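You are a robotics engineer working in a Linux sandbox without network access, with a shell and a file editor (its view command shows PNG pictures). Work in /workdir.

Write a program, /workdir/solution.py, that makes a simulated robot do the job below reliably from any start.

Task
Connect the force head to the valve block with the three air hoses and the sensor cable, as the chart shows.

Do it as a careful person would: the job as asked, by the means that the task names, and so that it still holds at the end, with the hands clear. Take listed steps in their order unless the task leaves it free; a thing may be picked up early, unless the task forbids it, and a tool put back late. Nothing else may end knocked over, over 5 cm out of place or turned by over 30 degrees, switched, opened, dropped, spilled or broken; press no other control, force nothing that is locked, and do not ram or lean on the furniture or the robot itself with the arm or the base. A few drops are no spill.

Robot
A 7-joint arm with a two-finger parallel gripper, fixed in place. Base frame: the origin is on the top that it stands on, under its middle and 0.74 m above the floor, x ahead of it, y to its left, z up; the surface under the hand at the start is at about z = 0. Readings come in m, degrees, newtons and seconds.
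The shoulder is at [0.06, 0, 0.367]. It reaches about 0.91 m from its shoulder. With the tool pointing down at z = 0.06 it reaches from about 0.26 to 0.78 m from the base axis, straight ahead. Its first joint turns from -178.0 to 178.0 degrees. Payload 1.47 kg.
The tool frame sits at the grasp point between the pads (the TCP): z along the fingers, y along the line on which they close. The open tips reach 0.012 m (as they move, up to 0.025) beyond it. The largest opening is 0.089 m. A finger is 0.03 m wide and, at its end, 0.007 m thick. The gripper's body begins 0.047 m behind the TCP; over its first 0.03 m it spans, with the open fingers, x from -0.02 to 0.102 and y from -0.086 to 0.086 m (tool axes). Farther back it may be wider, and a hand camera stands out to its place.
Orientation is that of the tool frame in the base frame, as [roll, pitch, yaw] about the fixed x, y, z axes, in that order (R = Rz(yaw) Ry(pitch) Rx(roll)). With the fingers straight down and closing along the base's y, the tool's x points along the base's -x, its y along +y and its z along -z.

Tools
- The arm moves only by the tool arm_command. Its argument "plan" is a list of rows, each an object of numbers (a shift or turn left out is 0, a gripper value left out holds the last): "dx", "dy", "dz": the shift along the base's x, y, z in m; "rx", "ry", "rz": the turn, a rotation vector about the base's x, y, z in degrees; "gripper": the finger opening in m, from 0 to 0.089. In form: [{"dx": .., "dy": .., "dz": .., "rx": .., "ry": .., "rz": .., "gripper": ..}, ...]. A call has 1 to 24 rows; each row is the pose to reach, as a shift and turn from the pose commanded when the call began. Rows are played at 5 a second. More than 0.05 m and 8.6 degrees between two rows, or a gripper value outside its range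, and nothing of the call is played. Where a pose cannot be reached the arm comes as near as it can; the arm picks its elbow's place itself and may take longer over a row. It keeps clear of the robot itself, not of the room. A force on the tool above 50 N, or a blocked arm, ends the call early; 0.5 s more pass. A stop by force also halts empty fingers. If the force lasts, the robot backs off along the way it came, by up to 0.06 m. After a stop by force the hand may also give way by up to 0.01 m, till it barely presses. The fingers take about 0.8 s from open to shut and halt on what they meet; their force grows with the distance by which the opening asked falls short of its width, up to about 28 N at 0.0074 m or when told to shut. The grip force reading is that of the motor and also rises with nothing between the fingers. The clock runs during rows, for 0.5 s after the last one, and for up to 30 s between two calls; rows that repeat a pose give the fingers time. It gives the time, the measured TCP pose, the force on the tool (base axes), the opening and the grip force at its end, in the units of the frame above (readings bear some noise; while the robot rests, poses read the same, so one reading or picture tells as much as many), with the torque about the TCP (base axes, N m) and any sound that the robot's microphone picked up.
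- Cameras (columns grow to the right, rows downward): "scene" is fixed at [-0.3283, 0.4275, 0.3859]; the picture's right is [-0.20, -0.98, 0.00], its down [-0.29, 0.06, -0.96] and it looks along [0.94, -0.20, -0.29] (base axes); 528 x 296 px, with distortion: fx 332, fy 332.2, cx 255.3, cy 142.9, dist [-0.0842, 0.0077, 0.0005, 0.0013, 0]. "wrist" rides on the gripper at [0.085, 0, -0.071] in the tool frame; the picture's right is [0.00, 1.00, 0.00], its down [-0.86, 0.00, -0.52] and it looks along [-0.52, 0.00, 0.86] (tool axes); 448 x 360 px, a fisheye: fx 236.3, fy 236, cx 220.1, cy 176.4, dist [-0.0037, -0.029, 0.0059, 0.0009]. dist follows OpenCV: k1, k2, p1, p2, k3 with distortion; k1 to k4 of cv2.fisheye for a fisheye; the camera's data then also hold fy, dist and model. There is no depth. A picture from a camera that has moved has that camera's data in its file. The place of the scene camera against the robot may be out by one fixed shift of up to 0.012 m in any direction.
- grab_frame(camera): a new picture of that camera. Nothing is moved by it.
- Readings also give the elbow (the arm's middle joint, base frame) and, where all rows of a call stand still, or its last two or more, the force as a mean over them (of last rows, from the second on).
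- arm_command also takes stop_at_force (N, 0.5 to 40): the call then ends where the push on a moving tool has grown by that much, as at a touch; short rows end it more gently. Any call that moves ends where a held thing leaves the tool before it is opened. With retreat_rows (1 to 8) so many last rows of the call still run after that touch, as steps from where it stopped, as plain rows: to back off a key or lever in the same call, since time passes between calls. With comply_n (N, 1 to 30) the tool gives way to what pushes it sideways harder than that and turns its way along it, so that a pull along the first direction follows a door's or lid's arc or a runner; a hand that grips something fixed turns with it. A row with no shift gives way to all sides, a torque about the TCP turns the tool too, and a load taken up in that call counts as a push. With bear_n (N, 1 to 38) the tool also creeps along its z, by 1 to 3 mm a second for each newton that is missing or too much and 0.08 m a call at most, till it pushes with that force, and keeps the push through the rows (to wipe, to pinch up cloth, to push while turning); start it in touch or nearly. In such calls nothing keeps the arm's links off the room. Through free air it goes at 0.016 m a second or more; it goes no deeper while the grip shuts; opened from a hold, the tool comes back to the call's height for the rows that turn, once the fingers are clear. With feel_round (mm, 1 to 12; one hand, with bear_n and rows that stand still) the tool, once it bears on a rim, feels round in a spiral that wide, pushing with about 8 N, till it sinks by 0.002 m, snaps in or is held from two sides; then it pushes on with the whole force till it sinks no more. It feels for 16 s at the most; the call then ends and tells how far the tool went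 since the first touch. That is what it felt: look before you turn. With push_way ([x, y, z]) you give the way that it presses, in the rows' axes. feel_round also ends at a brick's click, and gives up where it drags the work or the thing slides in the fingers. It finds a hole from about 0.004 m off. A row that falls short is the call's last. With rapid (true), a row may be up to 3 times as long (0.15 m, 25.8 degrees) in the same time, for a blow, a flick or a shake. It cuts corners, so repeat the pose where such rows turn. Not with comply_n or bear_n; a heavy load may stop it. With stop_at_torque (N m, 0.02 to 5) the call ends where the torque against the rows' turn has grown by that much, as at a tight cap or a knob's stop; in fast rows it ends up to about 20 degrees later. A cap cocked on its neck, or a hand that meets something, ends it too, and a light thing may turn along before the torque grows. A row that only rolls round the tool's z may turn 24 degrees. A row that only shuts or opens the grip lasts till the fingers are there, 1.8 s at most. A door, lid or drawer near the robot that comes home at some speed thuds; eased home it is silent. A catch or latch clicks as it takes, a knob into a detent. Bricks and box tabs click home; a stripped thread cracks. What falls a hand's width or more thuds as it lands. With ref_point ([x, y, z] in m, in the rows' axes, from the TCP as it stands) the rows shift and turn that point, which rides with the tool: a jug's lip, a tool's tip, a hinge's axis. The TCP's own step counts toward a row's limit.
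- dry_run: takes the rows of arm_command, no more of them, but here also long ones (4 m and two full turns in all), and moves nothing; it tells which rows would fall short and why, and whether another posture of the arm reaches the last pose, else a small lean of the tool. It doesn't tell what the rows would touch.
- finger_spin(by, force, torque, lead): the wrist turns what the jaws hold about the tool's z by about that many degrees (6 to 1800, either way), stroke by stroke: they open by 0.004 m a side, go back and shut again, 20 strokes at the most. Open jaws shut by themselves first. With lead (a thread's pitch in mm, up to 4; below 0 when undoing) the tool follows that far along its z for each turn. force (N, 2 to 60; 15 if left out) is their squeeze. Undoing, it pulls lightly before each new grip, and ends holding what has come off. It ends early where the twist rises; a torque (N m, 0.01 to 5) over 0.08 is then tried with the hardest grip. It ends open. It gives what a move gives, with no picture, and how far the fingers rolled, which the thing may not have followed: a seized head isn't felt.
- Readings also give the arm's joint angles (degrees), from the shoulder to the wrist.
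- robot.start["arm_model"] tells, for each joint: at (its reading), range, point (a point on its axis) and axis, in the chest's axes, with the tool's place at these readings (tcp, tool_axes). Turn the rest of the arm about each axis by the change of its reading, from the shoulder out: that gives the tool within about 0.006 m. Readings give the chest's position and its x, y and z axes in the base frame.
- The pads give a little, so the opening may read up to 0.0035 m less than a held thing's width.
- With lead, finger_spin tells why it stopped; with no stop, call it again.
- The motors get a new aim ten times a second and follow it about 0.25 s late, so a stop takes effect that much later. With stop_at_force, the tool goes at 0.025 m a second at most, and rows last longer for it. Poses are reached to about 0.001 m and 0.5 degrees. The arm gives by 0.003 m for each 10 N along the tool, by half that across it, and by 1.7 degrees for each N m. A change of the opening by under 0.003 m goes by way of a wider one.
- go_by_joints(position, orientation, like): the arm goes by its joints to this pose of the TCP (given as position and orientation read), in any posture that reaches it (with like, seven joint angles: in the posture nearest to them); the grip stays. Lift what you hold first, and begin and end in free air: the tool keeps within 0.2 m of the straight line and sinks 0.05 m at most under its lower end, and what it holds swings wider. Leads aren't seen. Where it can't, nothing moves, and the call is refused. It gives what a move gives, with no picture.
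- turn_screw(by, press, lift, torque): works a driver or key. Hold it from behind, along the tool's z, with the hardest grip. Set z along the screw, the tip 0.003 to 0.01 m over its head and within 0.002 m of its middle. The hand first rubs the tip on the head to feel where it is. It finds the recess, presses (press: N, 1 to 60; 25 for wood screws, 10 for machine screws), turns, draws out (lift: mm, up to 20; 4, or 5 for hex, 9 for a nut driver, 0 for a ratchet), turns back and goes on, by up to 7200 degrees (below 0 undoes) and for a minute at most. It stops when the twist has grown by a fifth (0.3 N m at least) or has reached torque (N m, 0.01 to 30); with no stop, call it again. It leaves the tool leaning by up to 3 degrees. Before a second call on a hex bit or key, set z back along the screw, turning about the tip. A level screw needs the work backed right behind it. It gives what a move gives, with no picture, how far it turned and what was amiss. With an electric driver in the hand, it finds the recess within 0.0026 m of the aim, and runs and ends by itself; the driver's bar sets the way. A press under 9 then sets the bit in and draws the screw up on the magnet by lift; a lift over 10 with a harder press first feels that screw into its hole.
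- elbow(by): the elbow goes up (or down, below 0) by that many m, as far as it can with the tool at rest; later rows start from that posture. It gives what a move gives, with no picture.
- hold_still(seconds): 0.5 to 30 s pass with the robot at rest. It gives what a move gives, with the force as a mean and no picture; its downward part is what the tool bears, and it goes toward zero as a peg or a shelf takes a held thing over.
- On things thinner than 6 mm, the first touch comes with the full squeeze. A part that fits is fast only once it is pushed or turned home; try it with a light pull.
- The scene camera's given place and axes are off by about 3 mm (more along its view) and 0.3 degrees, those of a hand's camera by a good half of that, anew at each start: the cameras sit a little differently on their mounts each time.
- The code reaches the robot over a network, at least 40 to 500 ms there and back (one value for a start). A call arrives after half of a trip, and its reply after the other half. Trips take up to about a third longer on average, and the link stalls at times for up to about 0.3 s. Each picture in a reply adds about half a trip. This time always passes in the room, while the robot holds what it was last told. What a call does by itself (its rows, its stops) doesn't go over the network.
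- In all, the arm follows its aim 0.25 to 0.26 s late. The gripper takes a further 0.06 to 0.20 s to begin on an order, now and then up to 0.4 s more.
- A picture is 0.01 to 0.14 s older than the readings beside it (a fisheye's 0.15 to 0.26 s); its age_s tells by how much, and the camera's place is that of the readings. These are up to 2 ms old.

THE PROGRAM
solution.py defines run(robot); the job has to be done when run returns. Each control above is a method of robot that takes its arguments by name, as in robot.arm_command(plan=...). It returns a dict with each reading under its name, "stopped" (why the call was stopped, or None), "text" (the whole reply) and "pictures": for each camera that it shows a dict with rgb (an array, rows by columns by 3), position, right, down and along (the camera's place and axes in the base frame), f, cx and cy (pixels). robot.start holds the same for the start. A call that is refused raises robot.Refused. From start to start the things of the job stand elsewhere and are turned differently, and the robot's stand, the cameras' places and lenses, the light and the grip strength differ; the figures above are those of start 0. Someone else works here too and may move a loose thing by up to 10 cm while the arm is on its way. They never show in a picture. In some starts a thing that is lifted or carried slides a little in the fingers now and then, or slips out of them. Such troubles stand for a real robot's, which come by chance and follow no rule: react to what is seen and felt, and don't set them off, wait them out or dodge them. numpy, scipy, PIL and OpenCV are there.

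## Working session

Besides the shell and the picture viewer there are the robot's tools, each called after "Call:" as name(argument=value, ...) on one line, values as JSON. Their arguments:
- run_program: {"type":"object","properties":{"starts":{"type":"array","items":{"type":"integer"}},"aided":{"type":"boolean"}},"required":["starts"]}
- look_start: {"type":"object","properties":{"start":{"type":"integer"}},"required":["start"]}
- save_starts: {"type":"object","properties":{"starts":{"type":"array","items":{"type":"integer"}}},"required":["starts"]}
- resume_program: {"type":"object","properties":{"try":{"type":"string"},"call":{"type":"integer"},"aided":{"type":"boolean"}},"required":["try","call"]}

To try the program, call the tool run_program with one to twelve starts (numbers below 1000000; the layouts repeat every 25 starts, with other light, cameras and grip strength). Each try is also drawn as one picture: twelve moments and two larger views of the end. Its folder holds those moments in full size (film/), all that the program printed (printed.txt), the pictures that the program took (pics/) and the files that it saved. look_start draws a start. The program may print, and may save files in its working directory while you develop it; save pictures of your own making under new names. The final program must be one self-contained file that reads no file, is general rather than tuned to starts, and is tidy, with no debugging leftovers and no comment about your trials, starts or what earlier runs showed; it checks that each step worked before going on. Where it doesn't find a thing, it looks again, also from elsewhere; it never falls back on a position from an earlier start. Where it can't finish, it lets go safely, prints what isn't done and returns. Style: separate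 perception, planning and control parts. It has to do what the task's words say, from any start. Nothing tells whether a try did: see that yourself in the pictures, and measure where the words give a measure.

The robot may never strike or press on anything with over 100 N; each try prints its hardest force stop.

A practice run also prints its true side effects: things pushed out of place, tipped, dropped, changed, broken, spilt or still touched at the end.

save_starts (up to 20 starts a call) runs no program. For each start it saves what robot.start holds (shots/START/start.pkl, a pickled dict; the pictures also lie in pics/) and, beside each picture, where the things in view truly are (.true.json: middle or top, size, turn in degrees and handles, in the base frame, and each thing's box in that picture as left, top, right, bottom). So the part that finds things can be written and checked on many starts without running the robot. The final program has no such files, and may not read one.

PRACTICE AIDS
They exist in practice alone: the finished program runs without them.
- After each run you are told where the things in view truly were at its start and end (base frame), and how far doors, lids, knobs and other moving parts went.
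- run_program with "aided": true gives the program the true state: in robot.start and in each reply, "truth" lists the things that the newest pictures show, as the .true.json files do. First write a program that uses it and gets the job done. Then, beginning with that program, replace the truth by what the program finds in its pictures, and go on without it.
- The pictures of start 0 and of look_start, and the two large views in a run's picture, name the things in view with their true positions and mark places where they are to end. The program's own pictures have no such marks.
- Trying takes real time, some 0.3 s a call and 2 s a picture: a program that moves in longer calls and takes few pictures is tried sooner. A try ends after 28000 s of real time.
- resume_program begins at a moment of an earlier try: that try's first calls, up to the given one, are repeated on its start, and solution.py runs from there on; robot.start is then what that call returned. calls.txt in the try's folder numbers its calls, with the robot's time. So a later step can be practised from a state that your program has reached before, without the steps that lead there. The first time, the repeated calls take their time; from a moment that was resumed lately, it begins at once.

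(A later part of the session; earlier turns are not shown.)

View /workdir/tmp/g0.png

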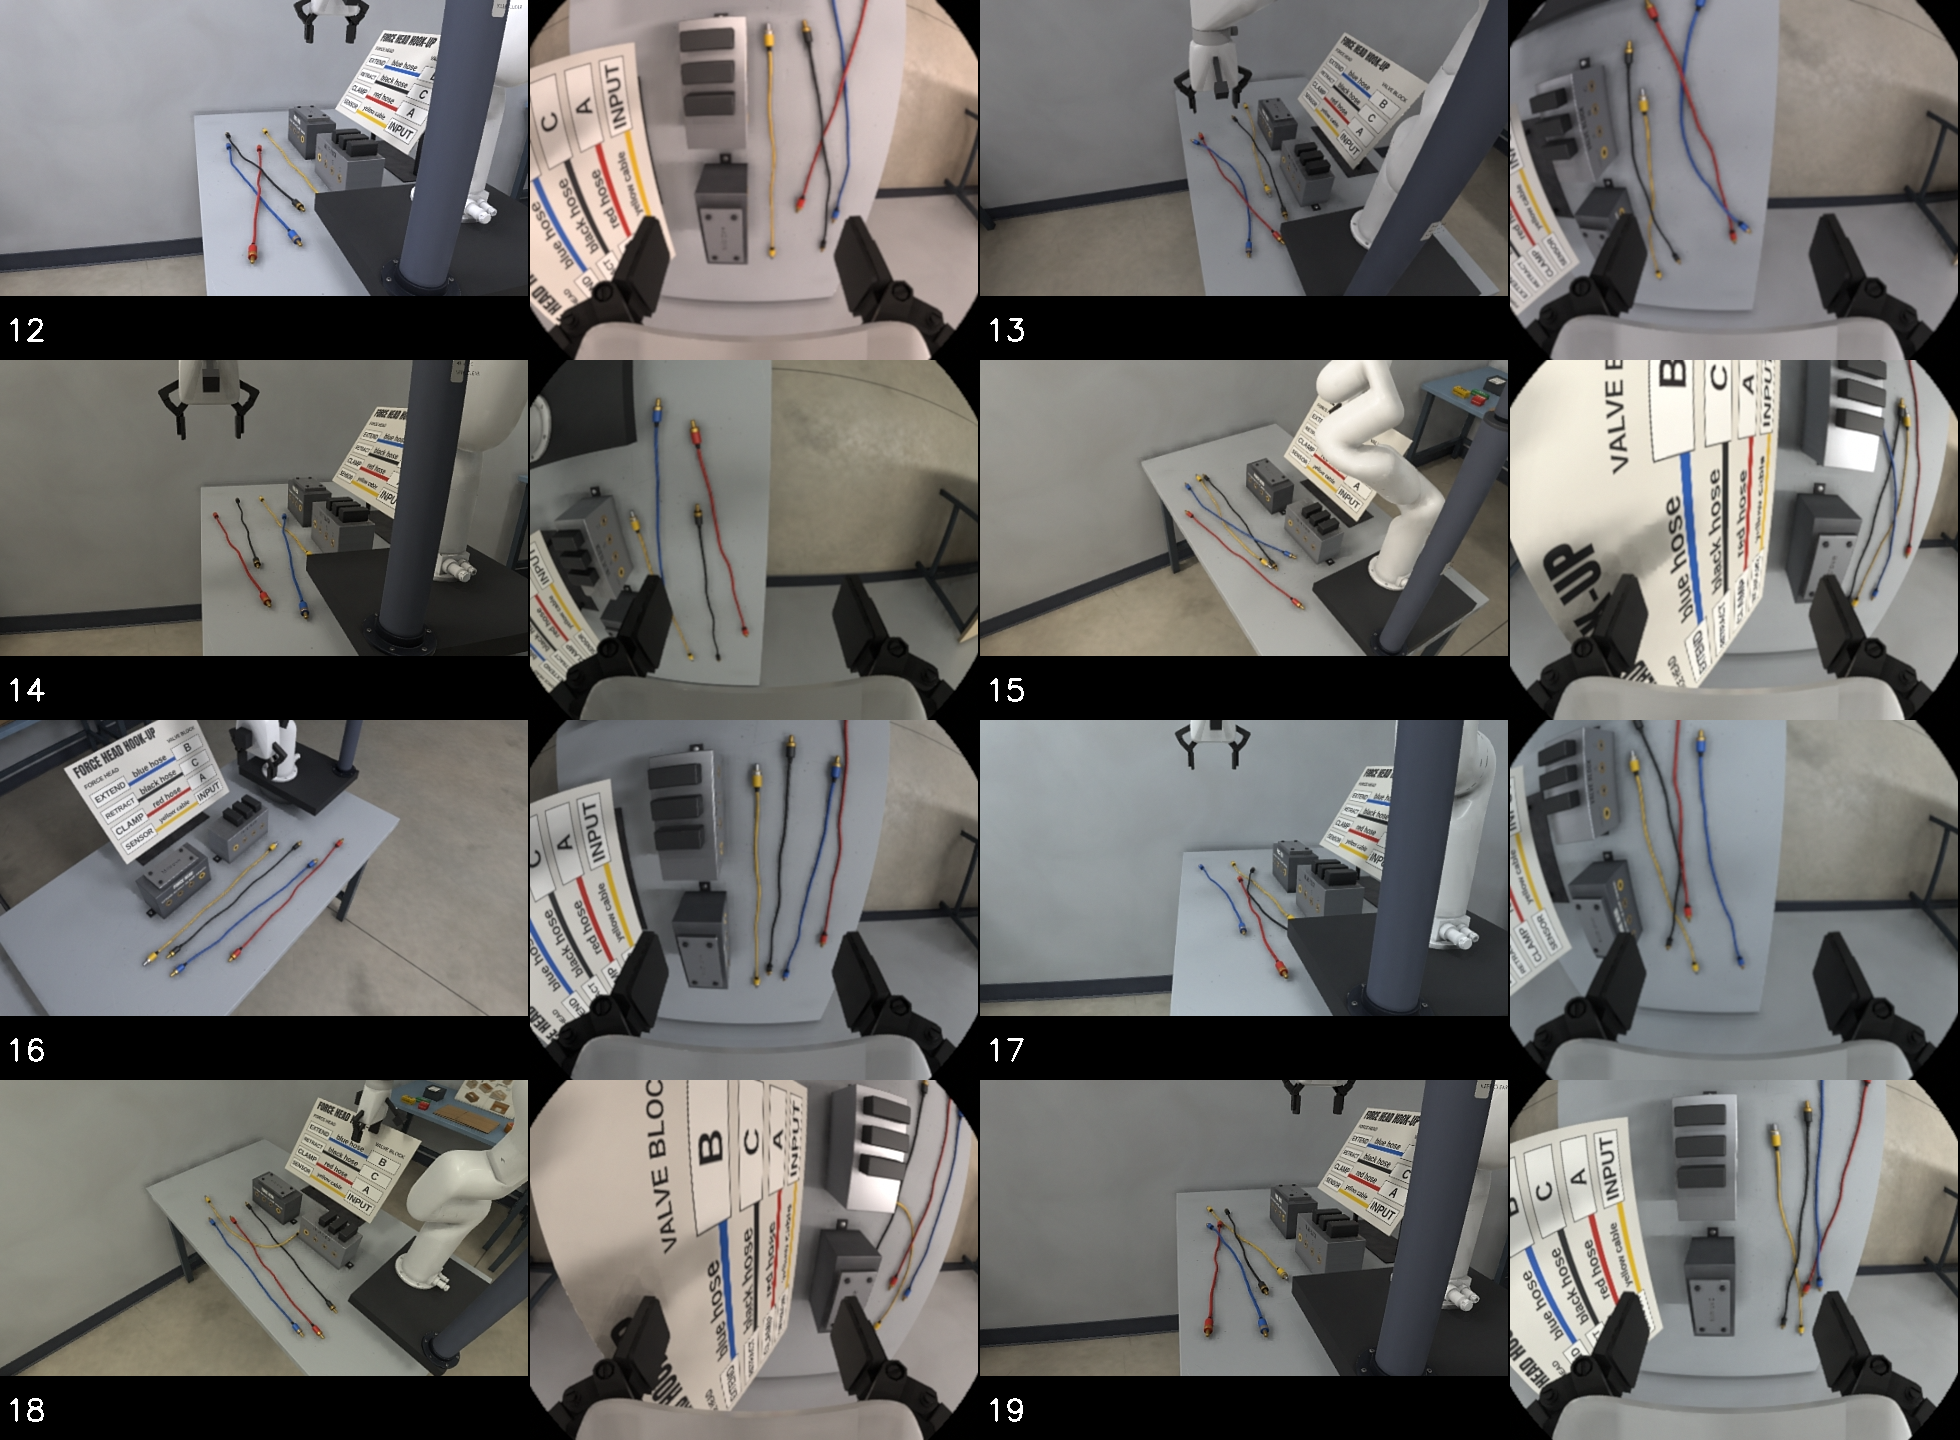

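View /workdir/tmp/g1.png

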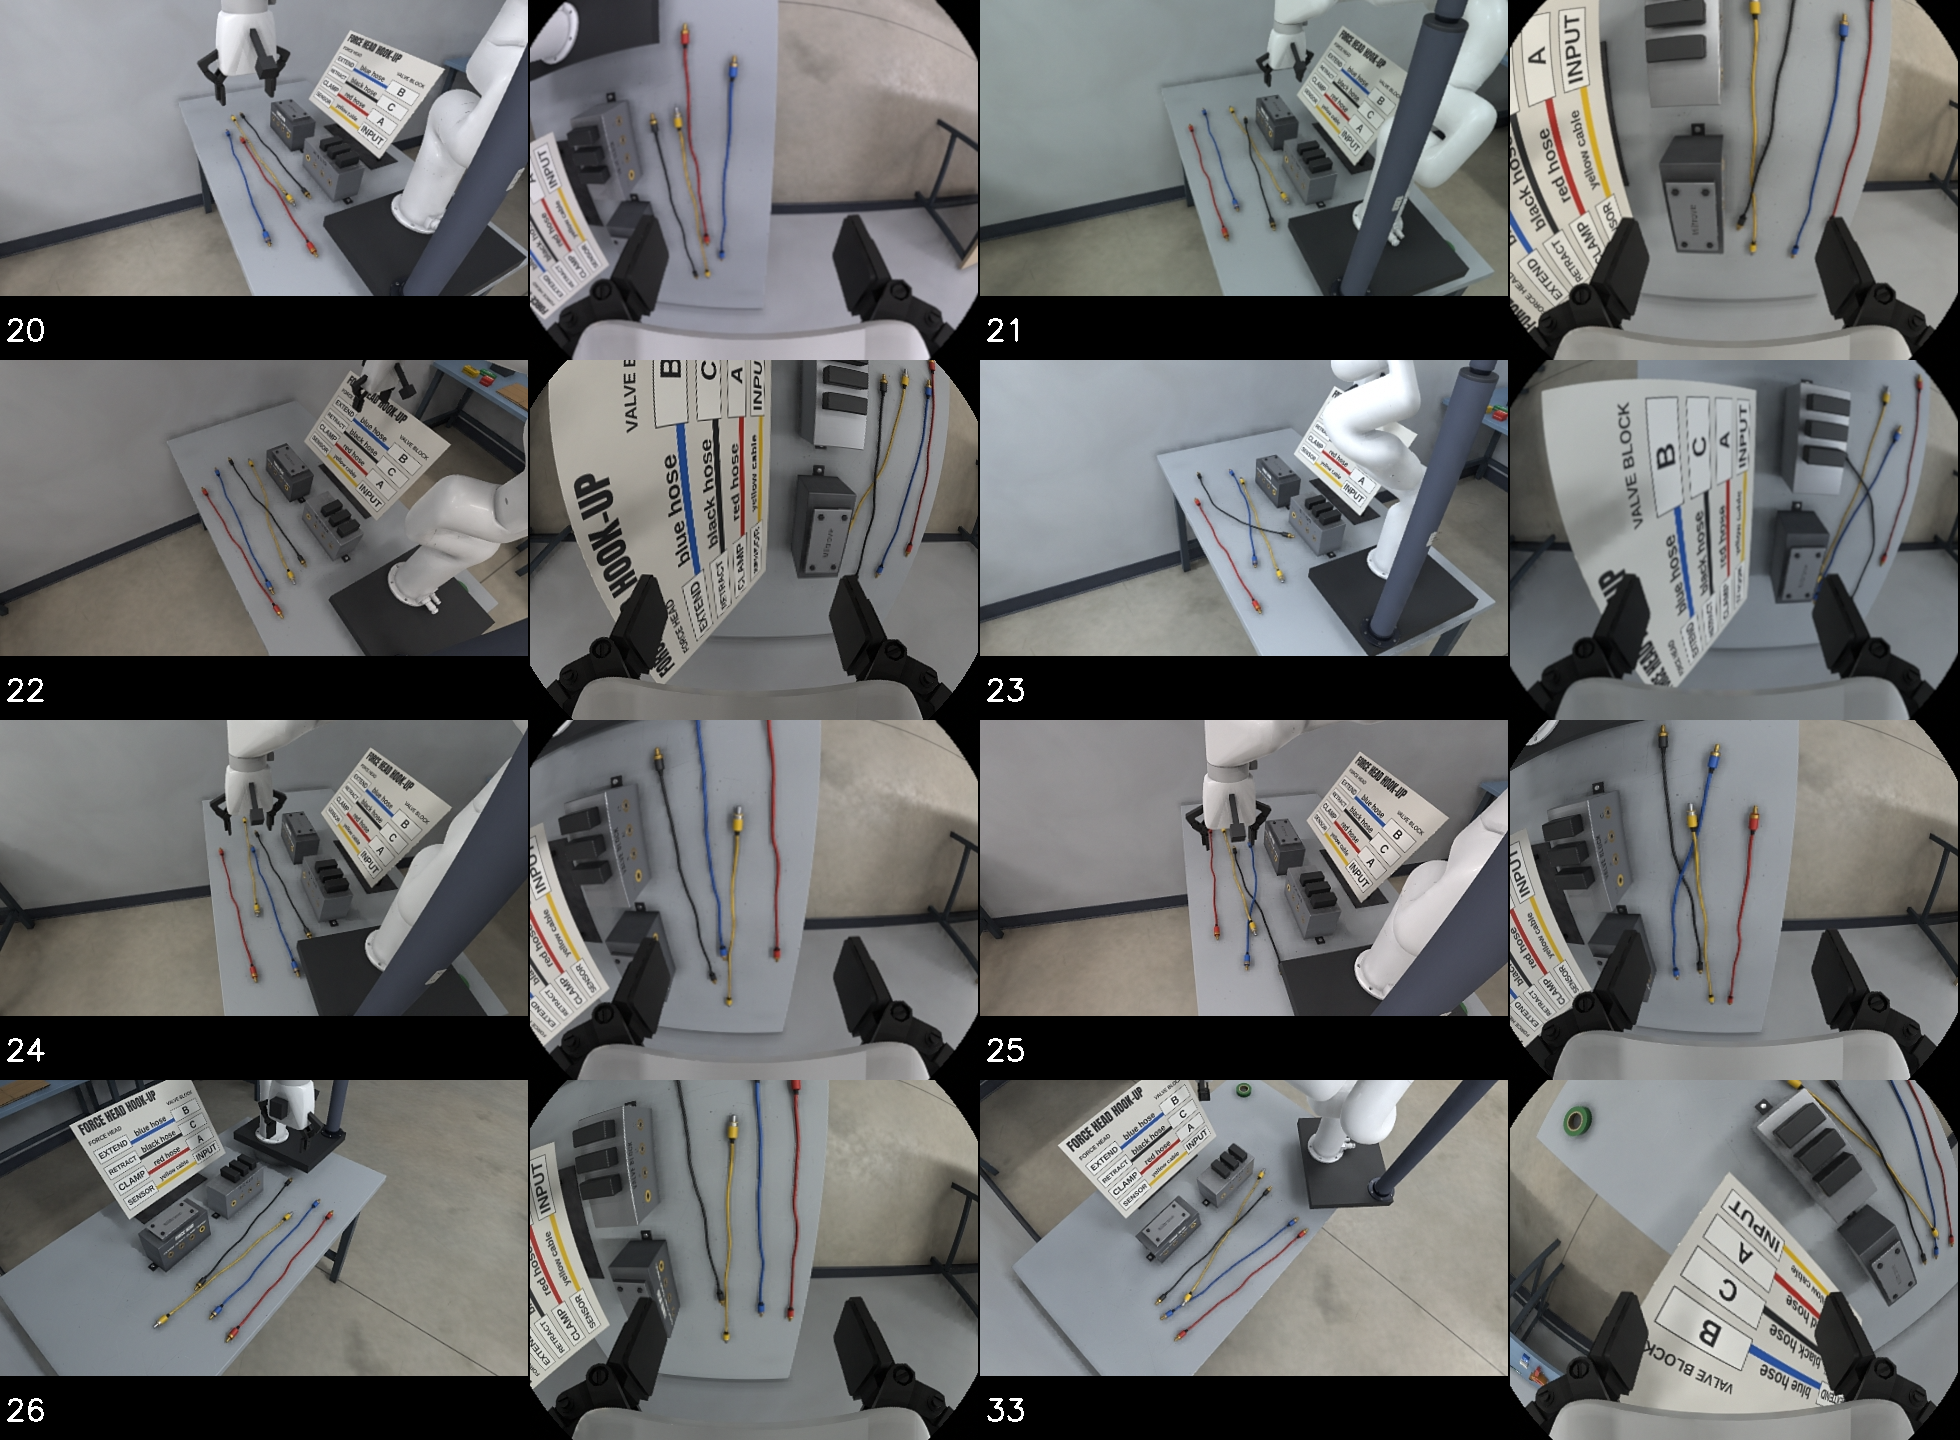

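```bash
cd /workdir; python3 -c "
import pickle,cv2,numpy as np,json
for s in list(range(25)):
    T={}
    for c in ['scene','wrist']:
        for t in json.load(open(f'shots/{s}/pics/000_{c}.true.json'))['things']:
            T[(t['name'],tuple(t['centre']))]=t
    print('==',s, end=' ')
    for (n,c),t in T.items():
        if 'hose' in n or 'cable' in n: continue
        print(n[:3]+('' if 'coupling' in n or 'conn' in n else n),'%.3f,%.3f,%.0f|%d'%(c[0],c[1],c[2]*1000,t.get('tilt',-1)),end='; ')
    print()
ims=[]
for s in [18,23]:
    d=pickle.load(open(f'shots/{s}/start.pkl','rb'))
    a=d['pictures']['scene']['rgb'][...,::-1][90:290,180:400]
    ims.append(cv2.resize(a,None,fx=4,fy=4,interpolation=cv2.INTER_CUBIC))
cv2.imwrite('tmp/a.png',np.hstack(ims))
"
```

```text
== 0 red 0.828,0.304,7|90; red 0.313,0.345,7|90; blu 0.705,0.161,7|90; blu 0.206,0.279,7|90; yel 0.823,0.248,7|90; yel 0.307,0.239,8|86; bla 0.677,0.227,7|90; bla 0.164,0.195,7|90; 
== 1 red 0.724,0.383,7|90; red 0.208,0.358,7|90; blu 0.705,0.308,7|90; blu 0.189,0.293,7|90; yel 0.815,0.216,7|90; yel 0.301,0.252,7|90; bla 0.668,0.213,7|90; bla 0.156,0.153,7|90; 
== 2 red 0.299,0.352,7|90; blu 0.279,0.299,7|90; yel 0.664,0.242,7|90; yel 0.148,0.254,7|90; bla 0.753,0.235,7|90; bla 0.245,0.147,7|90; 
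== 3 red 0.668,0.355,8|86; red 0.152,0.342,7|90; blu 0.771,0.379,7|90; blu 0.262,0.296,7|90; yel 0.850,0.239,7|90; yel 0.339,0.166,7|90; bla 0.311,0.219,7|90; 
== 4 red 0.672,0.353,7|90; red 0.157,0.371,7|90; blu 0.313,0.161,8|87; yel 0.134,0.247,7|90; bla 0.232,0.207,8|87; 
== 5 red 0.639,0.233,7|90; red 0.123,0.223,7|90; blu 0.820,0.323,7|90; blu 0.304,0.318,7|90; yel 0.767,0.134,7|90; yel 0.251,0.162,7|90; bla 0.847,0.236,7|90; bla 0.336,0.171,7|90; 
== 6 red 0.698,0.345,7|90; red 0.184,0.384,7|90; blu 0.722,0.304,7|90; blu 0.207,0.268,7|90; yel 0.726,0.129,7|90; yel 0.211,0.162,7|90; bla 0.311,0.202,7|90; 
== 7 red 0.804,0.286,7|90; red 0.291,0.345,7|90; blu 0.797,0.217,7|90; blu 0.287,0.158,8|89; yel 0.635,0.153,7|90; yel 0.133,0.247,7|90; bla 0.715,0.230,7|90; bla 0.201,0.264,7|90; 
== 8 red 0.571,0.590,7|90; red 0.159,0.280,7|90; blu 0.613,0.527,8|90; blu 0.187,0.236,7|90; yel 0.552,0.481,13|95; yel 0.280,0.043,7|90; bla 0.635,0.476,7|90; bla 0.267,0.115,7|90; 
== 9 red 0.801,0.295,7|90; red 0.288,0.346,7|90; blu 0.731,0.339,7|90; blu 0.216,0.312,7|90; yel 0.831,0.233,7|90; yel 0.323,0.146,7|90; bla 0.677,0.217,7|90; bla 0.162,0.183,7|90; 
== 10 red 0.815,0.325,7|90; red 0.300,0.292,7|90; blu 0.639,0.228,8|87; blu 0.124,0.239,7|90; yel 0.804,0.284,7|90; yel 0.300,0.174,7|90; bla 0.672,0.152,7|90; bla 0.157,0.110,7|90; 
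== 11 red 0.626,0.556,7|90; red 0.277,0.178,7|90; blu 0.639,0.499,7|90; blu 0.207,0.219,7|90; yel 0.729,0.488,7|90; yel 0.364,0.124,7|90; bla 0.540,0.487,9|83; bla 0.256,0.059,7|90; 
== 12 red 0.617,0.223,7|90; red 0.113,0.334,7|90; blu 0.653,0.317,7|90; blu 0.144,0.248,7|90; yel 0.784,0.169,7|90; yel 0.269,0.140,7|90; bla 0.763,0.307,7|90; bla 0.258,0.206,7|90; 
== 13 red 0.655,0.345,7|90; red 0.159,0.206,8|88; blu 0.623,0.372,8|87; blu 0.146,0.292,7|90; yel 0.836,0.120,7|90; yel 0.326,0.181,7|90; bla 0.745,0.191,7|90; bla 0.235,0.161,7|90; 
== 14 red 0.654,0.369,7|90; red 0.143,0.294,7|90; blu 0.606,0.142,8|87; blu 0.098,0.229,7|90; yel 0.821,0.181,7|90; yel 0.306,0.147,7|90; bla 0.298,0.286,7|90; 
== 15 red 0.654,0.370,7|90; red 0.153,0.248,7|90; blu 0.806,0.311,7|90; blu 0.320,0.162,8|89; yel 0.836,0.251,7|90; yel 0.325,0.248,7|90; bla 0.825,0.223,7|90; bla 0.310,0.230,7|90; 
== 16 red 0.647,0.332,7|90; red 0.131,0.320,7|90; blu 0.776,0.251,7|90; blu 0.262,0.303,7|90; yel 0.805,0.173,7|90; yel 0.289,0.164,7|90; bla 0.750,0.205,7|90; bla 0.234,0.221,7|90; 
== 17 red 0.644,0.227,7|90; red 0.129,0.225,7|90; blu 0.804,0.349,7|90; blu 0.296,0.271,7|90; yel 0.828,0.227,7|90; yel 0.320,0.148,7|90; bla 0.739,0.168,8|87; bla 0.237,0.156,7|90; 
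== 18 red 0.654,0.240,8|89; red 0.144,0.318,7|90; blu 0.698,0.308,7|90; blu 0.184,0.357,7|90; yel 0.821,0.251,7|90; bla 0.681,0.143,7|90; bla 0.172,0.229,7|90; 
== 19 red 0.654,0.283,7|90; red 0.145,0.366,7|90; blu 0.639,0.316,8|86; blu 0.128,0.268,7|90; yel 0.809,0.301,7|90; yel 0.309,0.177,7|90; bla 0.773,0.242,7|90; bla 0.258,0.236,7|90; 
== 20 red 0.642,0.246,7|90; red 0.126,0.245,7|90; blu 0.711,0.283,7|90; blu 0.198,0.336,7|90; yel 0.813,0.226,7|90; yel 0.297,0.218,7|90; bla 0.306,0.162,7|90; 
== 21 red 0.728,0.355,7|90; red 0.212,0.367,7|90; blu 0.822,0.281,7|90; blu 0.307,0.307,7|90; yel 0.803,0.172,7|90; yel 0.288,0.155,7|90; bla 0.716,0.141,8|87; bla 0.207,0.228,7|90; 
== 22 red 0.705,0.371,7|90; red 0.190,0.342,7|90; blu 0.779,0.289,7|90; blu 0.265,0.329,7|90; yel 0.763,0.145,7|90; yel 0.262,0.254,7|90; bla 0.808,0.215,7|90; bla 0.294,0.194,7|90; 
== 23 red 0.661,0.365,7|90; red 0.145,0.368,7|90; blu 0.798,0.169,7|90; blu 0.303,0.299,7|90; yel 0.723,0.154,7|90; yel 0.217,0.255,7|90; bla 0.830,0.301,7|90; bla 0.368,0.147,8|88; 
== 24 red 0.635,0.365,7|90; red 0.120,0.331,7|90; blu 0.629,0.239,7|90; blu 0.114,0.219,7|90; yel 0.841,0.238,7|90; yel 0.326,0.282,7|90; bla 0.726,0.204,7|90; bla 0.212,0.151,7|90; 
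```

View /workdir/tmp/a.png

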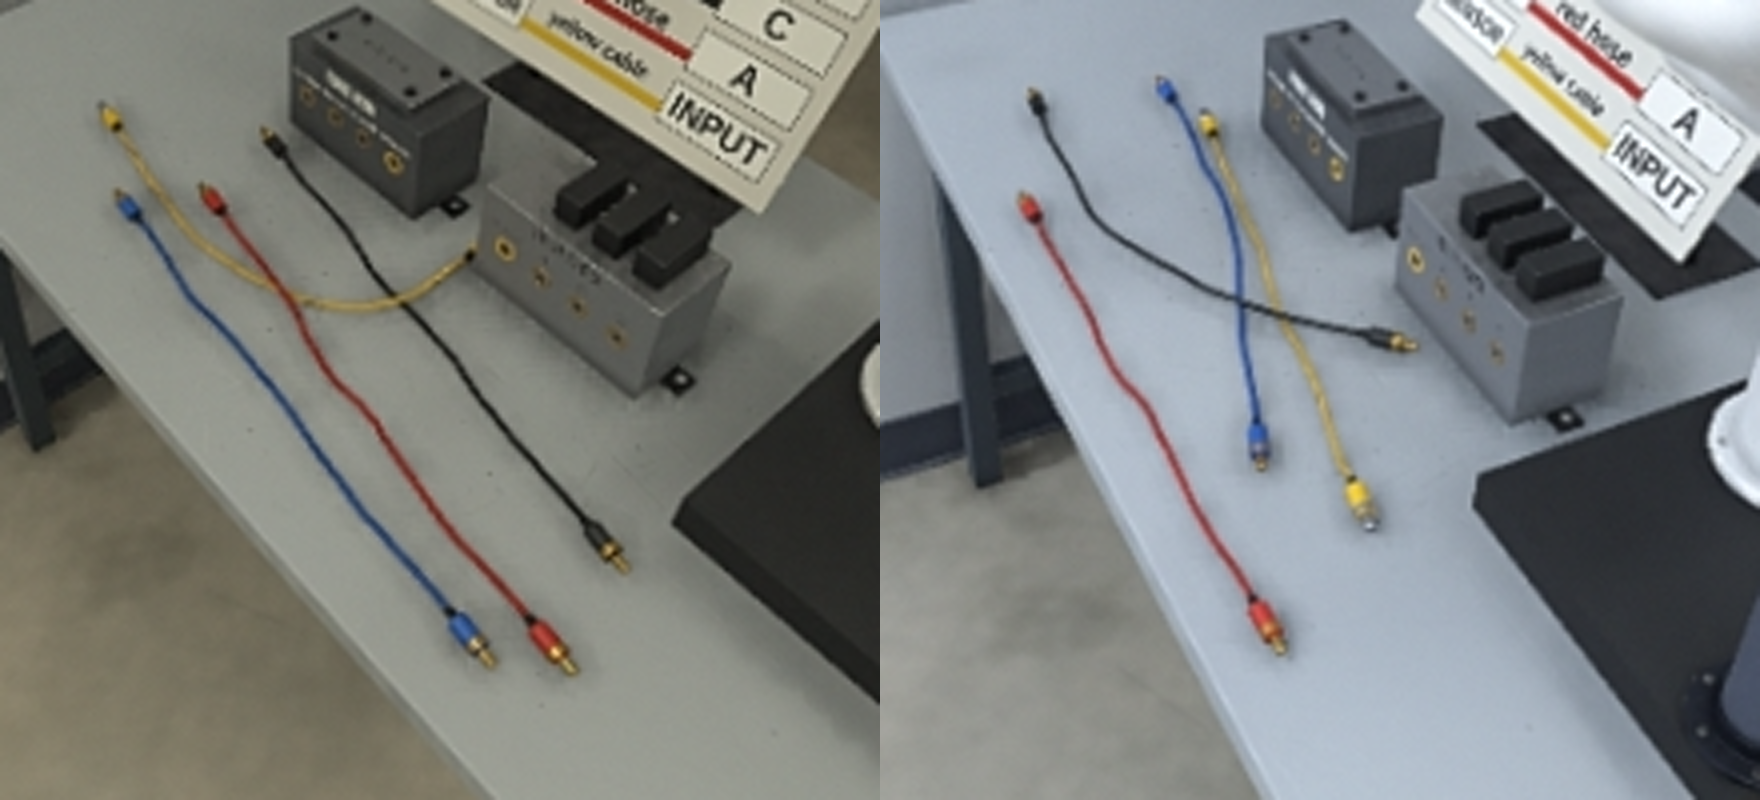

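```bash
mkdir -p /workdir/dev && cd /workdir && cat > dev/base.py <<'EOF'
import numpy as np, cv2, pickle, time
from scipy.spatial.transform import Rotation as Rot

def R_of(o): return Rot.from_euler('xyz', o, degrees=True).as_matrix()
def tool_R(heading, tilt=0.0):
    """heading: direction (deg) in which the camera looks (tool -x); tilt: lean of tool z toward heading"""
    h=np.radians(heading); t=np.radians(tilt)
    f=np.array([np.cos(h),np.sin(h),0.]); up=np.array([0,0,1.])
    z=-up*np.cos(t)+f*np.sin(t); x=-(f*np.cos(t)+up*np.sin(t))
    return np.column_stack([x,np.cross(z,x),z])
class Arm:
    def __init__(s,robot):
        s.r=robot; s.last=robot.start; s.p=np.array(s.last['position']); s.R=R_of(s.last['orientation']); s.g=s.last['width']; s.n=0
    def rows(s,p,R,g=None,step=0.04,astep=8.0):
        d=np.array(p)-s.p; rv=np.degrees(Rot.from_matrix(R@s.R.T).as_rotvec())
        n=int(max(1,np.ceil(np.linalg.norm(d)/step),np.ceil(np.linalg.norm(rv)/astep)))
        return d,rv,n
    def move(s,p,R=None,g=None,step=0.04,astep=8.0,hold=0,**kw):
        R=s.R if R is None else R
        while True:
            d,rv,n=s.rows(p,R,g,step,astep); m=min(n,24-hold)
            plan=[]
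            for i in list(range(1,m+1))+([m]*hold if m==n else []):
                a=d*i/n;b=rv*i/n
                row=dict(dx=a[0],dy=a[1],dz=a[2],rx=b[0],ry=b[1],rz=b[2])
                if g is not None: row['gripper']=g
                plan.append({k:float(v) for k,v in row.items()})
            t=time.time()
            s.last=r=s.r.arm_command(plan=plan,**kw)
            s.p=s.p+d*m/n; s.R=Rot.from_rotvec(np.radians(rv*m/n)).as_matrix()@s.R
            err=np.array(r['position'])-s.p
            print('move',np.round(s.p,4),'err',np.round(err*1000,1),'F',r['wrist_force'],'T',r['torque'],'w',r['width'],r['finger_force'],'q',r['joint angles'],r['stopped'],'t',r['time_s'],list(r['pictures']),'real %.1f'%(time.time()-t))
            if r['stopped'] or np.linalg.norm(err)>0.01:
                print(r['text'])
                s.p=np.array(r['position']); s.R=R_of(r['orientation']); return r
            if m==n: return r
    def snap(s,name,cam='wrist'):
        r=s.r.grab_frame(camera=cam)
        pickle.dump(dict(pic=r['pictures'][cam],truth=r.get('truth'),last={k:v for k,v in s.last.items() if k!='pictures'}),open(name+'.pkl','wb'))
        return r
EOF
cat dev/base.py > solution.py; cat >> solution.py <<'EOF'
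def run(robot):
    a=Arm(robot)
    r=a.move([0.45,0.25,0.35],tool_R(0)); print(r['text']); print(r.keys())
    r=a.snap('v0'); print(r['text']); print(r.keys())
    a.move([0.45,0.20,0.35],tool_R(-90)); a.snap('v1')
    a.move([0.45,0.20,0.25],tool_R(-90,30)); a.snap('v2')
    a.move([0.35,0.18,0.13],tool_R(-90,30)); a.snap('v3')
    a.move([0.35,0.13,0.08],tool_R(-90,30)); a.snap('v4')
    a.move([0.35,0.15,0.08],tool_R(-90,0)); a.snap('v5')
    a.move([0.6,0.18,0.13],tool_R(-90,30)); a.snap('v6')
    a.move([0.6,0.13,0.08],tool_R(-90,30)); a.snap('v7')
    a.move([0.6,0.15,0.08],tool_R(-90,0)); a.snap('v8')
    a.move([0.307,0.239,0.12],tool_R(-170,0)); 
    a.move([0.307,0.239,0.05],tool_R(-179,0)); a.snap('v9')
    a.move([0.313,0.345,0.05],tool_R(-179,0)); a.snap('v10')
    a.move([0.313,0.345,0.05],tool_R(-179,0),g=0.03,hold=4); a.snap('v11')
    a.move([0.313,0.345,0.05],tool_R(-179,0),g=0.0,hold=4); a.snap('v12')
    a.move([0.313,0.345,0.3],tool_R(-179,0),g=0.089); 
EOF
```

```text
(no output)
```

Call:
run_program(starts=[0], aided=true)

```text
start 0: the program ran to its end; ended at 27 s after 28 calls; force stops 0; side effects: none; picture: runs/004_start0/film.png
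truly, at the start (base frame, m): red air hose middle [0.57, 0.325, 0.004]; red coupling middle [0.828, 0.304, 0.007], turned 82.0 degrees; red coupling middle [0.313, 0.345, 0.007], turned 81.0 degrees; blue air hose middle [0.453, 0.208, 0.005]; blue coupling middle [0.705, 0.161, 0.007], turned 84.0 degrees; blue coupling middle [0.206, 0.279, 0.007], turned 75.0 degrees; yellow sensor cable middle [0.565, 0.246, 0.004]; yellow connector middle [0.823, 0.248, 0.007], turned 88.0 degrees; yellow connector middle [0.307, 0.239, 0.008], turned -176.0 degrees; black air hose middle [0.421, 0.212, 0.004]; black coupling middle [0.677, 0.227, 0.007], turned 84.0 degrees; black coupling middle [0.164, 0.195, 0.007], turned 84.0 degrees
truly, at the end (base frame, m): red air hose middle [0.57, 0.325, 0.004]; red coupling middle [0.313, 0.345, 0.007], turned 81.0 degrees; blue air hose middle [0.453, 0.208, 0.005]; blue coupling middle [0.705, 0.161, 0.007], turned 84.0 degrees; blue coupling middle [0.206, 0.279, 0.007], turned 75.0 degrees; yellow sensor cable middle [0.565, 0.246, 0.004]; yellow connector middle [0.307, 0.239, 0.008], turned -176.0 degrees; black air hose middle [0.421, 0.212, 0.004]; black coupling middle [0.677, 0.227, 0.007], turned 84.0 degrees; black coupling middle [0.164, 0.195, 0.007], turned 84.0 degrees
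ool's z of", 'chest position', 'chest axes', 'truth', 'pictures'])
taken
dict_keys(['stopped', 'text', 'taken', 'truth', 'pictures'])
move [0.45 0.2  0.35] err [ 0.6 -0.9  0.5] F [0.0, 0.3, -0.6] T [-0.01, -0.02, 0.0] w 0.0888 0.0 q [70.4, -9.2, -41.0, 120.5, -6.6, 66.4, -57.6] None t 4.6 [] real 1.0
move [0.45 0.2  0.25] err [ 0.4 -0.3  1. ] F [-0.7, 0.3, -0.9] T [-0.01, 0.01, -0.04] w 0.0888 0.0 q [71.9, 16.0, -35.8, 114.7, -15.7, 71.3, -46.6] None t 6.1 [] real 0.5
move [0.35 0.18 0.13] err [-0.7  1.2 -0.3] F [0.0, -0.6, 0.6] T [0.0, -0.03, 0.01] w 0.0888 0.0 q [78.1, 16.5, -33.9, 137.8, -15.9, 51.1, -33.8] None t 7.5 [] real 0.6
move [0.35 0.13 0.08] err [-0.8  1.7 -0.2] F [-0.2, 0.0, 0.1] T [0.0, -0.02, 0.01] w 0.0888 0.0 q [73.4, 22.2, -34.2, 144.2, -17.4, 38.2, -35.2] None t 8.6 [] real 0.5
move [0.35 0.15 0.08] err [ 0.5 -0.6 -0.2] F [-0.5, -1.1, -0.6] T [0.03, 0.0, 0.03] w 0.0888 0.0 q [45.7, 10.9, -15.3, 157.5, 13.8, 12.3, -72.8] None t 10.2 [] real 0.6
move [0.6  0.18 0.13] err [2.6 0.6 0.8] F [0.4, -0.3, 0.2] T [-0.02, 0.0, 0.02] w 0.0888 0.1 q [50.2, 48.9, -29.7, 87.5, -4.9, 62.2, -60.1] None t 12.2 [] real 0.8
move [0.6  0.13 0.08] err [-0.2  0.4  0.7] F [1.1, 0.9, 0.2] T [-0.04, -0.01, -0.01] w 0.0888 0.1 q [47.3, 50.7, -29.5, 95.0, -6.0, 51.8, -60.8] None t 13.4 [] real 0.5
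move [0.6  0.15 0.08] err [ 0.3 -0.1  0.2] F [0.2, -0.6, 0.3] T [-0.01, 0.0, 0.0] w 0.0888 0.1 q [26.6, 39.5, -11.8, 105.8, 12.7, 36.0, -83.1] None t 15.1 [] real 0.6
move [0.307 0.239 0.12 ] err [-1.3  0.4  0.5] F [-0.3, -0.3, -0.5] T [-0.04, 0.0, -0.03] w 0.0888 0.2 q [74.9, 3.5, -29.6, 155.3, 4.1, 21.5, 31.5] None t 17.9 [] real 1.4
move [0.307 0.239 0.05 ] err [-2.1  0.2  0.1] F [0.5, -0.3, -0.9] T [-0.03, -0.02, 0.0] w 0.0888 0.1 q [67.4, 20.7, -15.9, 151.6, 33.9, 10.3, 17.8] None t 18.9 [] real 0.7
move [0.313 0.345 0.05 ] err [ 0.2 -0.2 -0.8] F [0.0, 0.1, 0.5] T [-0.02, -0.01, 0.03] w 0.0888 0.2 q [76.2, 29.5, -18.6, 134.9, 28.3, 19.3, 31.8] None t 20.1 [] real 0.6
move [0.313 0.345 0.05 ] err [ 0.   0.5 -0.9] F [0.0, 0.0, 0.4] T [0.02, 0.02, 0.01] w 0.0305 0.2 q [76.0, 29.5, -18.4, 134.8, 28.4, 19.2, 31.6] None t 22.4 [] real 0.9
move [0.313 0.345 0.05 ] err [-0.1  0.5 -0.9] F [0.4, -0.3, -0.2] T [0.03, 0.0, 0.01] w 0.0 20.2 q [76.0, 29.5, -18.4, 134.8, 28.4, 19.2, 31.6] None t 24.4 [] real 0.9
move [0.313 0.345 0.3  ] err [-0.4 -0.1 -0.8] F [-0.1, 0.8, 0.7] T [-0.01, 0.02, 0.01] w 0.0886 0.1 q [85.5, -7.2, -30.8, 128.5, -4.5, 57.7, 56.3] None t 26.5 [] real 1.0
```

```bash
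cd /workdir; ls runs/004_start0 runs/004_start0/*/; head -c 3500 runs/004_start0/printed.txt; cat runs/004_start0/calls.txt | head -5
cat > dev/mont.py <<'EOF'
import sys,pickle,cv2,numpy as np
def mont(ims,cols,scale=1):
    ims=[cv2.resize(i,None,fx=scale,fy=scale,interpolation=cv2.INTER_CUBIC) if scale!=1 else i for i in ims]
    h=max(i.shape[0] for i in ims); w=max(i.shape[1] for i in ims)
    rows=(len(ims)+cols-1)//cols; out=np.zeros((rows*h,cols*w,3),np.uint8)
    for k,i in enumerate(ims): out[k//cols*h:k//cols*h+i.shape[0],k%cols*w:k%cols*w+i.shape[1]]=i
    return out
def load(f):
    if f.endswith('pkl'): return np.ascontiguousarray(pickle.load(open(f,'rb'))['pic']['rgb'][...,::-1])
    return cv2.imread(f)
if __name__=='__main__':
    out,cols,scale=sys.argv[1],int(sys.argv[2]),float(sys.argv[3])
    ims=[]
    for f in sys.argv[4:]:
        i=load(f); cv2.putText(i,f.split('/')[-1].split('.')[0],(2,i.shape[0]-4),0,0.4,(0,255,0),1); ims.append(i)
    cv2.imwrite(out,mont(ims,cols,scale))
EOF
D=runs/004_start0; python3 dev/mont.py tmp/a.png 3 1.5 $D/v{0,1,2,3,4,5}.pkl;  python3 dev/mont.py tmp/b.png 3 1.5 $D/v{6,7,8,9,10,12}.pkl
```

```text
runs/004_start0:
calls.txt
film
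film.png
pics
printed.txt
solution.py
v0.pkl
v1.pkl
v10.pkl
v11.pkl
v12.pkl
v2.pkl
v3.pkl
v4.pkl
v5.pkl
v6.pkl
v7.pkl
v8.pkl
v9.pkl

runs/004_start0/film/:
00_0s.png
01_0s.png
02_6s.png
03_6s.png
04_12s.png
05_12s.png
06_18s.png
07_18s.png
08_24s.png
09_24s.png
10_27s.png
11_27s.png

runs/004_start0/pics/:
000_scene.json
000_scene.png
000_wrist.json
000_wrist.png
002_wrist.json
002_wrist.png
004_wrist.json
004_wrist.png
007_wrist.json
007_wrist.png
009_wrist.json
009_wrist.png
011_wrist.json
011_wrist.png
013_wrist.json
013_wrist.png
016_wrist.json
016_wrist.png
018_wrist.json
018_wrist.png
020_wrist.json
020_wrist.png
024_wrist.json
024_wrist.png
026_wrist.json
026_wrist.png
028_wrist.json
028_wrist.png
031_wrist.json
031_wrist.png
move [0.45 0.25 0.35] err [-0.6  2.2 -1.2] F [0.0, 0.0, 0.5] T [0.03, 0.0, -0.01] w 0.0888 0.0 q [77.1, -2.4, -43.5, 115.3, -1.9, 66.6, -145.5] None t 1.6 [] real 0.7
time_s: 1.6
position: [0.4494, 0.2522, 0.3488]
orientation: [-179.9, -0.1, -180.0]
wrist_force: [0.0, 0.0, 0.5]
torque: [0.03, 0.0, -0.01]
width: 0.0888
finger_force: 0.0
joint angles: [77.1, -2.4, -43.5, 115.3, -1.9, 66.6, -145.5]
elbow: [0.0998, 0.0171, 0.6603]
joints allow a turn about the tool's z of: [320.0, -30.0]
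chest position: [-0.0, -0.0001, 0.3668]
chest axes: [[1.0, 0.0, 0.0], [0.0, 1.0, 0.0], [0.0, 0.0, 1.0]]
dict_keys(['stopped', 'text', 'time_s', 'position', 'orientation', 'wrist_force', 'torque', 'width', 'finger_force', 'joint angles', 'elbow', "joints allow a turn about the tool's z of", 'chest position', 'chest axes', 'truth', 'pictures'])
taken
dict_keys(['stopped', 'text', 'taken', 'truth', 'pictures'])
move [0.45 0.2  0.35] err [ 0.6 -0.9  0.5] F [0.0, 0.3, -0.6] T [-0.01, -0.02, 0.0] w 0.0888 0.0 q [70.4, -9.2, -41.0, 120.5, -6.6, 66.4, -57.6] None t 4.6 [] real 1.0
move [0.45 0.2  0.25] err [ 0.4 -0.3  1. ] F [-0.7, 0.3, -0.9] T [-0.01, 0.01, -0.04] w 0.0888 0.0 q [71.9, 16.0, -35.8, 114.7, -15.7, 71.3, -46.6] None t 6.1 [] real 0.5
move [0.35 0.18 0.13] err [-0.7  1.2 -0.3] F [0.0, -0.6, 0.6] T [0.0, -0.03, 0.01] w 0.0888 0.0 q [78.1, 16.5, -33.9, 137.8, -15.9, 51.1, -33.8] None t 7.5 [] real 0.6
move [0.35 0.13 0.08] err [-0.8  1.7 -0.2] F [-0.2, 0.0, 0.1] T [0.0, -0.02, 0.01] w 0.0888 0.0 q [73.4, 22.2, -34.2, 144.2, -17.4, 38.2, -35.2] None t 8.6 [] real 0.5
move [0.35 0.15 0.08] err [ 0.5 -0.6 -0.2] F [-0.5, -1.1, -0.6] T [0.03, 0.0, 0.03] w 0.0888 0.0 q [45.7, 10.9, -15.3, 157.5, 13.8, 12.3, -72.8] None t 10.2 [] real 0.6
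move [0.6  0.18 0.13] err [2.6 0.6 0.8] F [0.4, -0.3, 0.2] T [-0.02, 0.0, 0.02] w 0.0888 0.1 q [50.2, 48.9, -29.7, 87.5, -4.9, 62.2, -60.1] None t 12.2 [] real 0.8
move [0.6  0.13 0.08] err [-0.2  0.4  0.7] F [1.1, 0.9, 0.2] T [-0.04, -0.01, -0.01] w 0.0888 0.1 q [47.3, 50.7, -29.5, 95.0, -6.0, 51.8, -60.8] None t 13.4 [] real 0.5
move [0.6  0.15 0.08] err [ 0.3 -0.1  0.2] F [0.2, -0.6, 0.3] T [-0.01, 0.0, 0.0] w 0.0888 0.1 q [26.6, 39.5, -11.8, 105.8, 12.7, 36.0, -83.1] None t 15.1 [] real 0.6
move [0.307 0.239 0.12 ] err [-1.3  0.4  0.5] F [-0.3, -0.3, -0.5] T [-0.04, 0.0, -0.03] w 0.0888 0.2 q [74.9, 3.5, -29.6, 155.3, 4.1, 21.5, 31.5] None t 17.9 [] real 1.4
move [0.307 0.239 0.05 ] err [-2.1  0.2  0.1] F [0.5, -0.3, -0.9] T [-0.03, -0.02, 0.0] w 0.0888 0.1 q [67.4, 20.7, -15.9, 151.6, 33.9, 10.3, 17.8] None t 18.9 [] real 0.7
move [0.313 0.345 0.05 ] err [ 0.2 -0.2 -0.8] F [0.0, 0.1, 0.5] T [-0.02, -0.01, 0.03] w 0.0888 0.2 q [76.2, 29.5, -18.6, 134.9, 28.3, 19.3, 31.8] None t 20.1 [] real 0.6
move [0.313 0.345 0.05 ] err [ 0.   0.5 -0.9] F [0.0, 0.0, 0.4] T [0.02, 0.02, 0.01] w 0.0305 0.2 q [76.0, 29.5, -18.4, 134.8, 28.4, 19.2, 31.6] None t 22.4 [] real 0.9
move [0.313 0.345 0.05 ] err [-0.1  0.5 -0.9] F [0.4, -0.3, -0.2] T [0.03, 0.0, 0.01] w 0.0 20.2 q [76.0, 29.5, -18.4, 134.8, 28.4, 19.2, 31.6] None t 24.4 [] real 0.9
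move [0.313 0.345 0.3  ] err [-0.4 -0.1 -0.8] F [-0.1, 0.8, 0.7] T [-0.01, 0.02, 0.01] w 0.0886 0.1 q [85.5, -7.2, -30.8, 128.5, -4.5, 57.7, 56.3] None t 26.5 [] real 1.0
1 1.6 s arm_command
2 1.6 s grab_frame
3 4.6 s arm_command
4 4.7 s grab_frame
5 6.1 s arm_command
```

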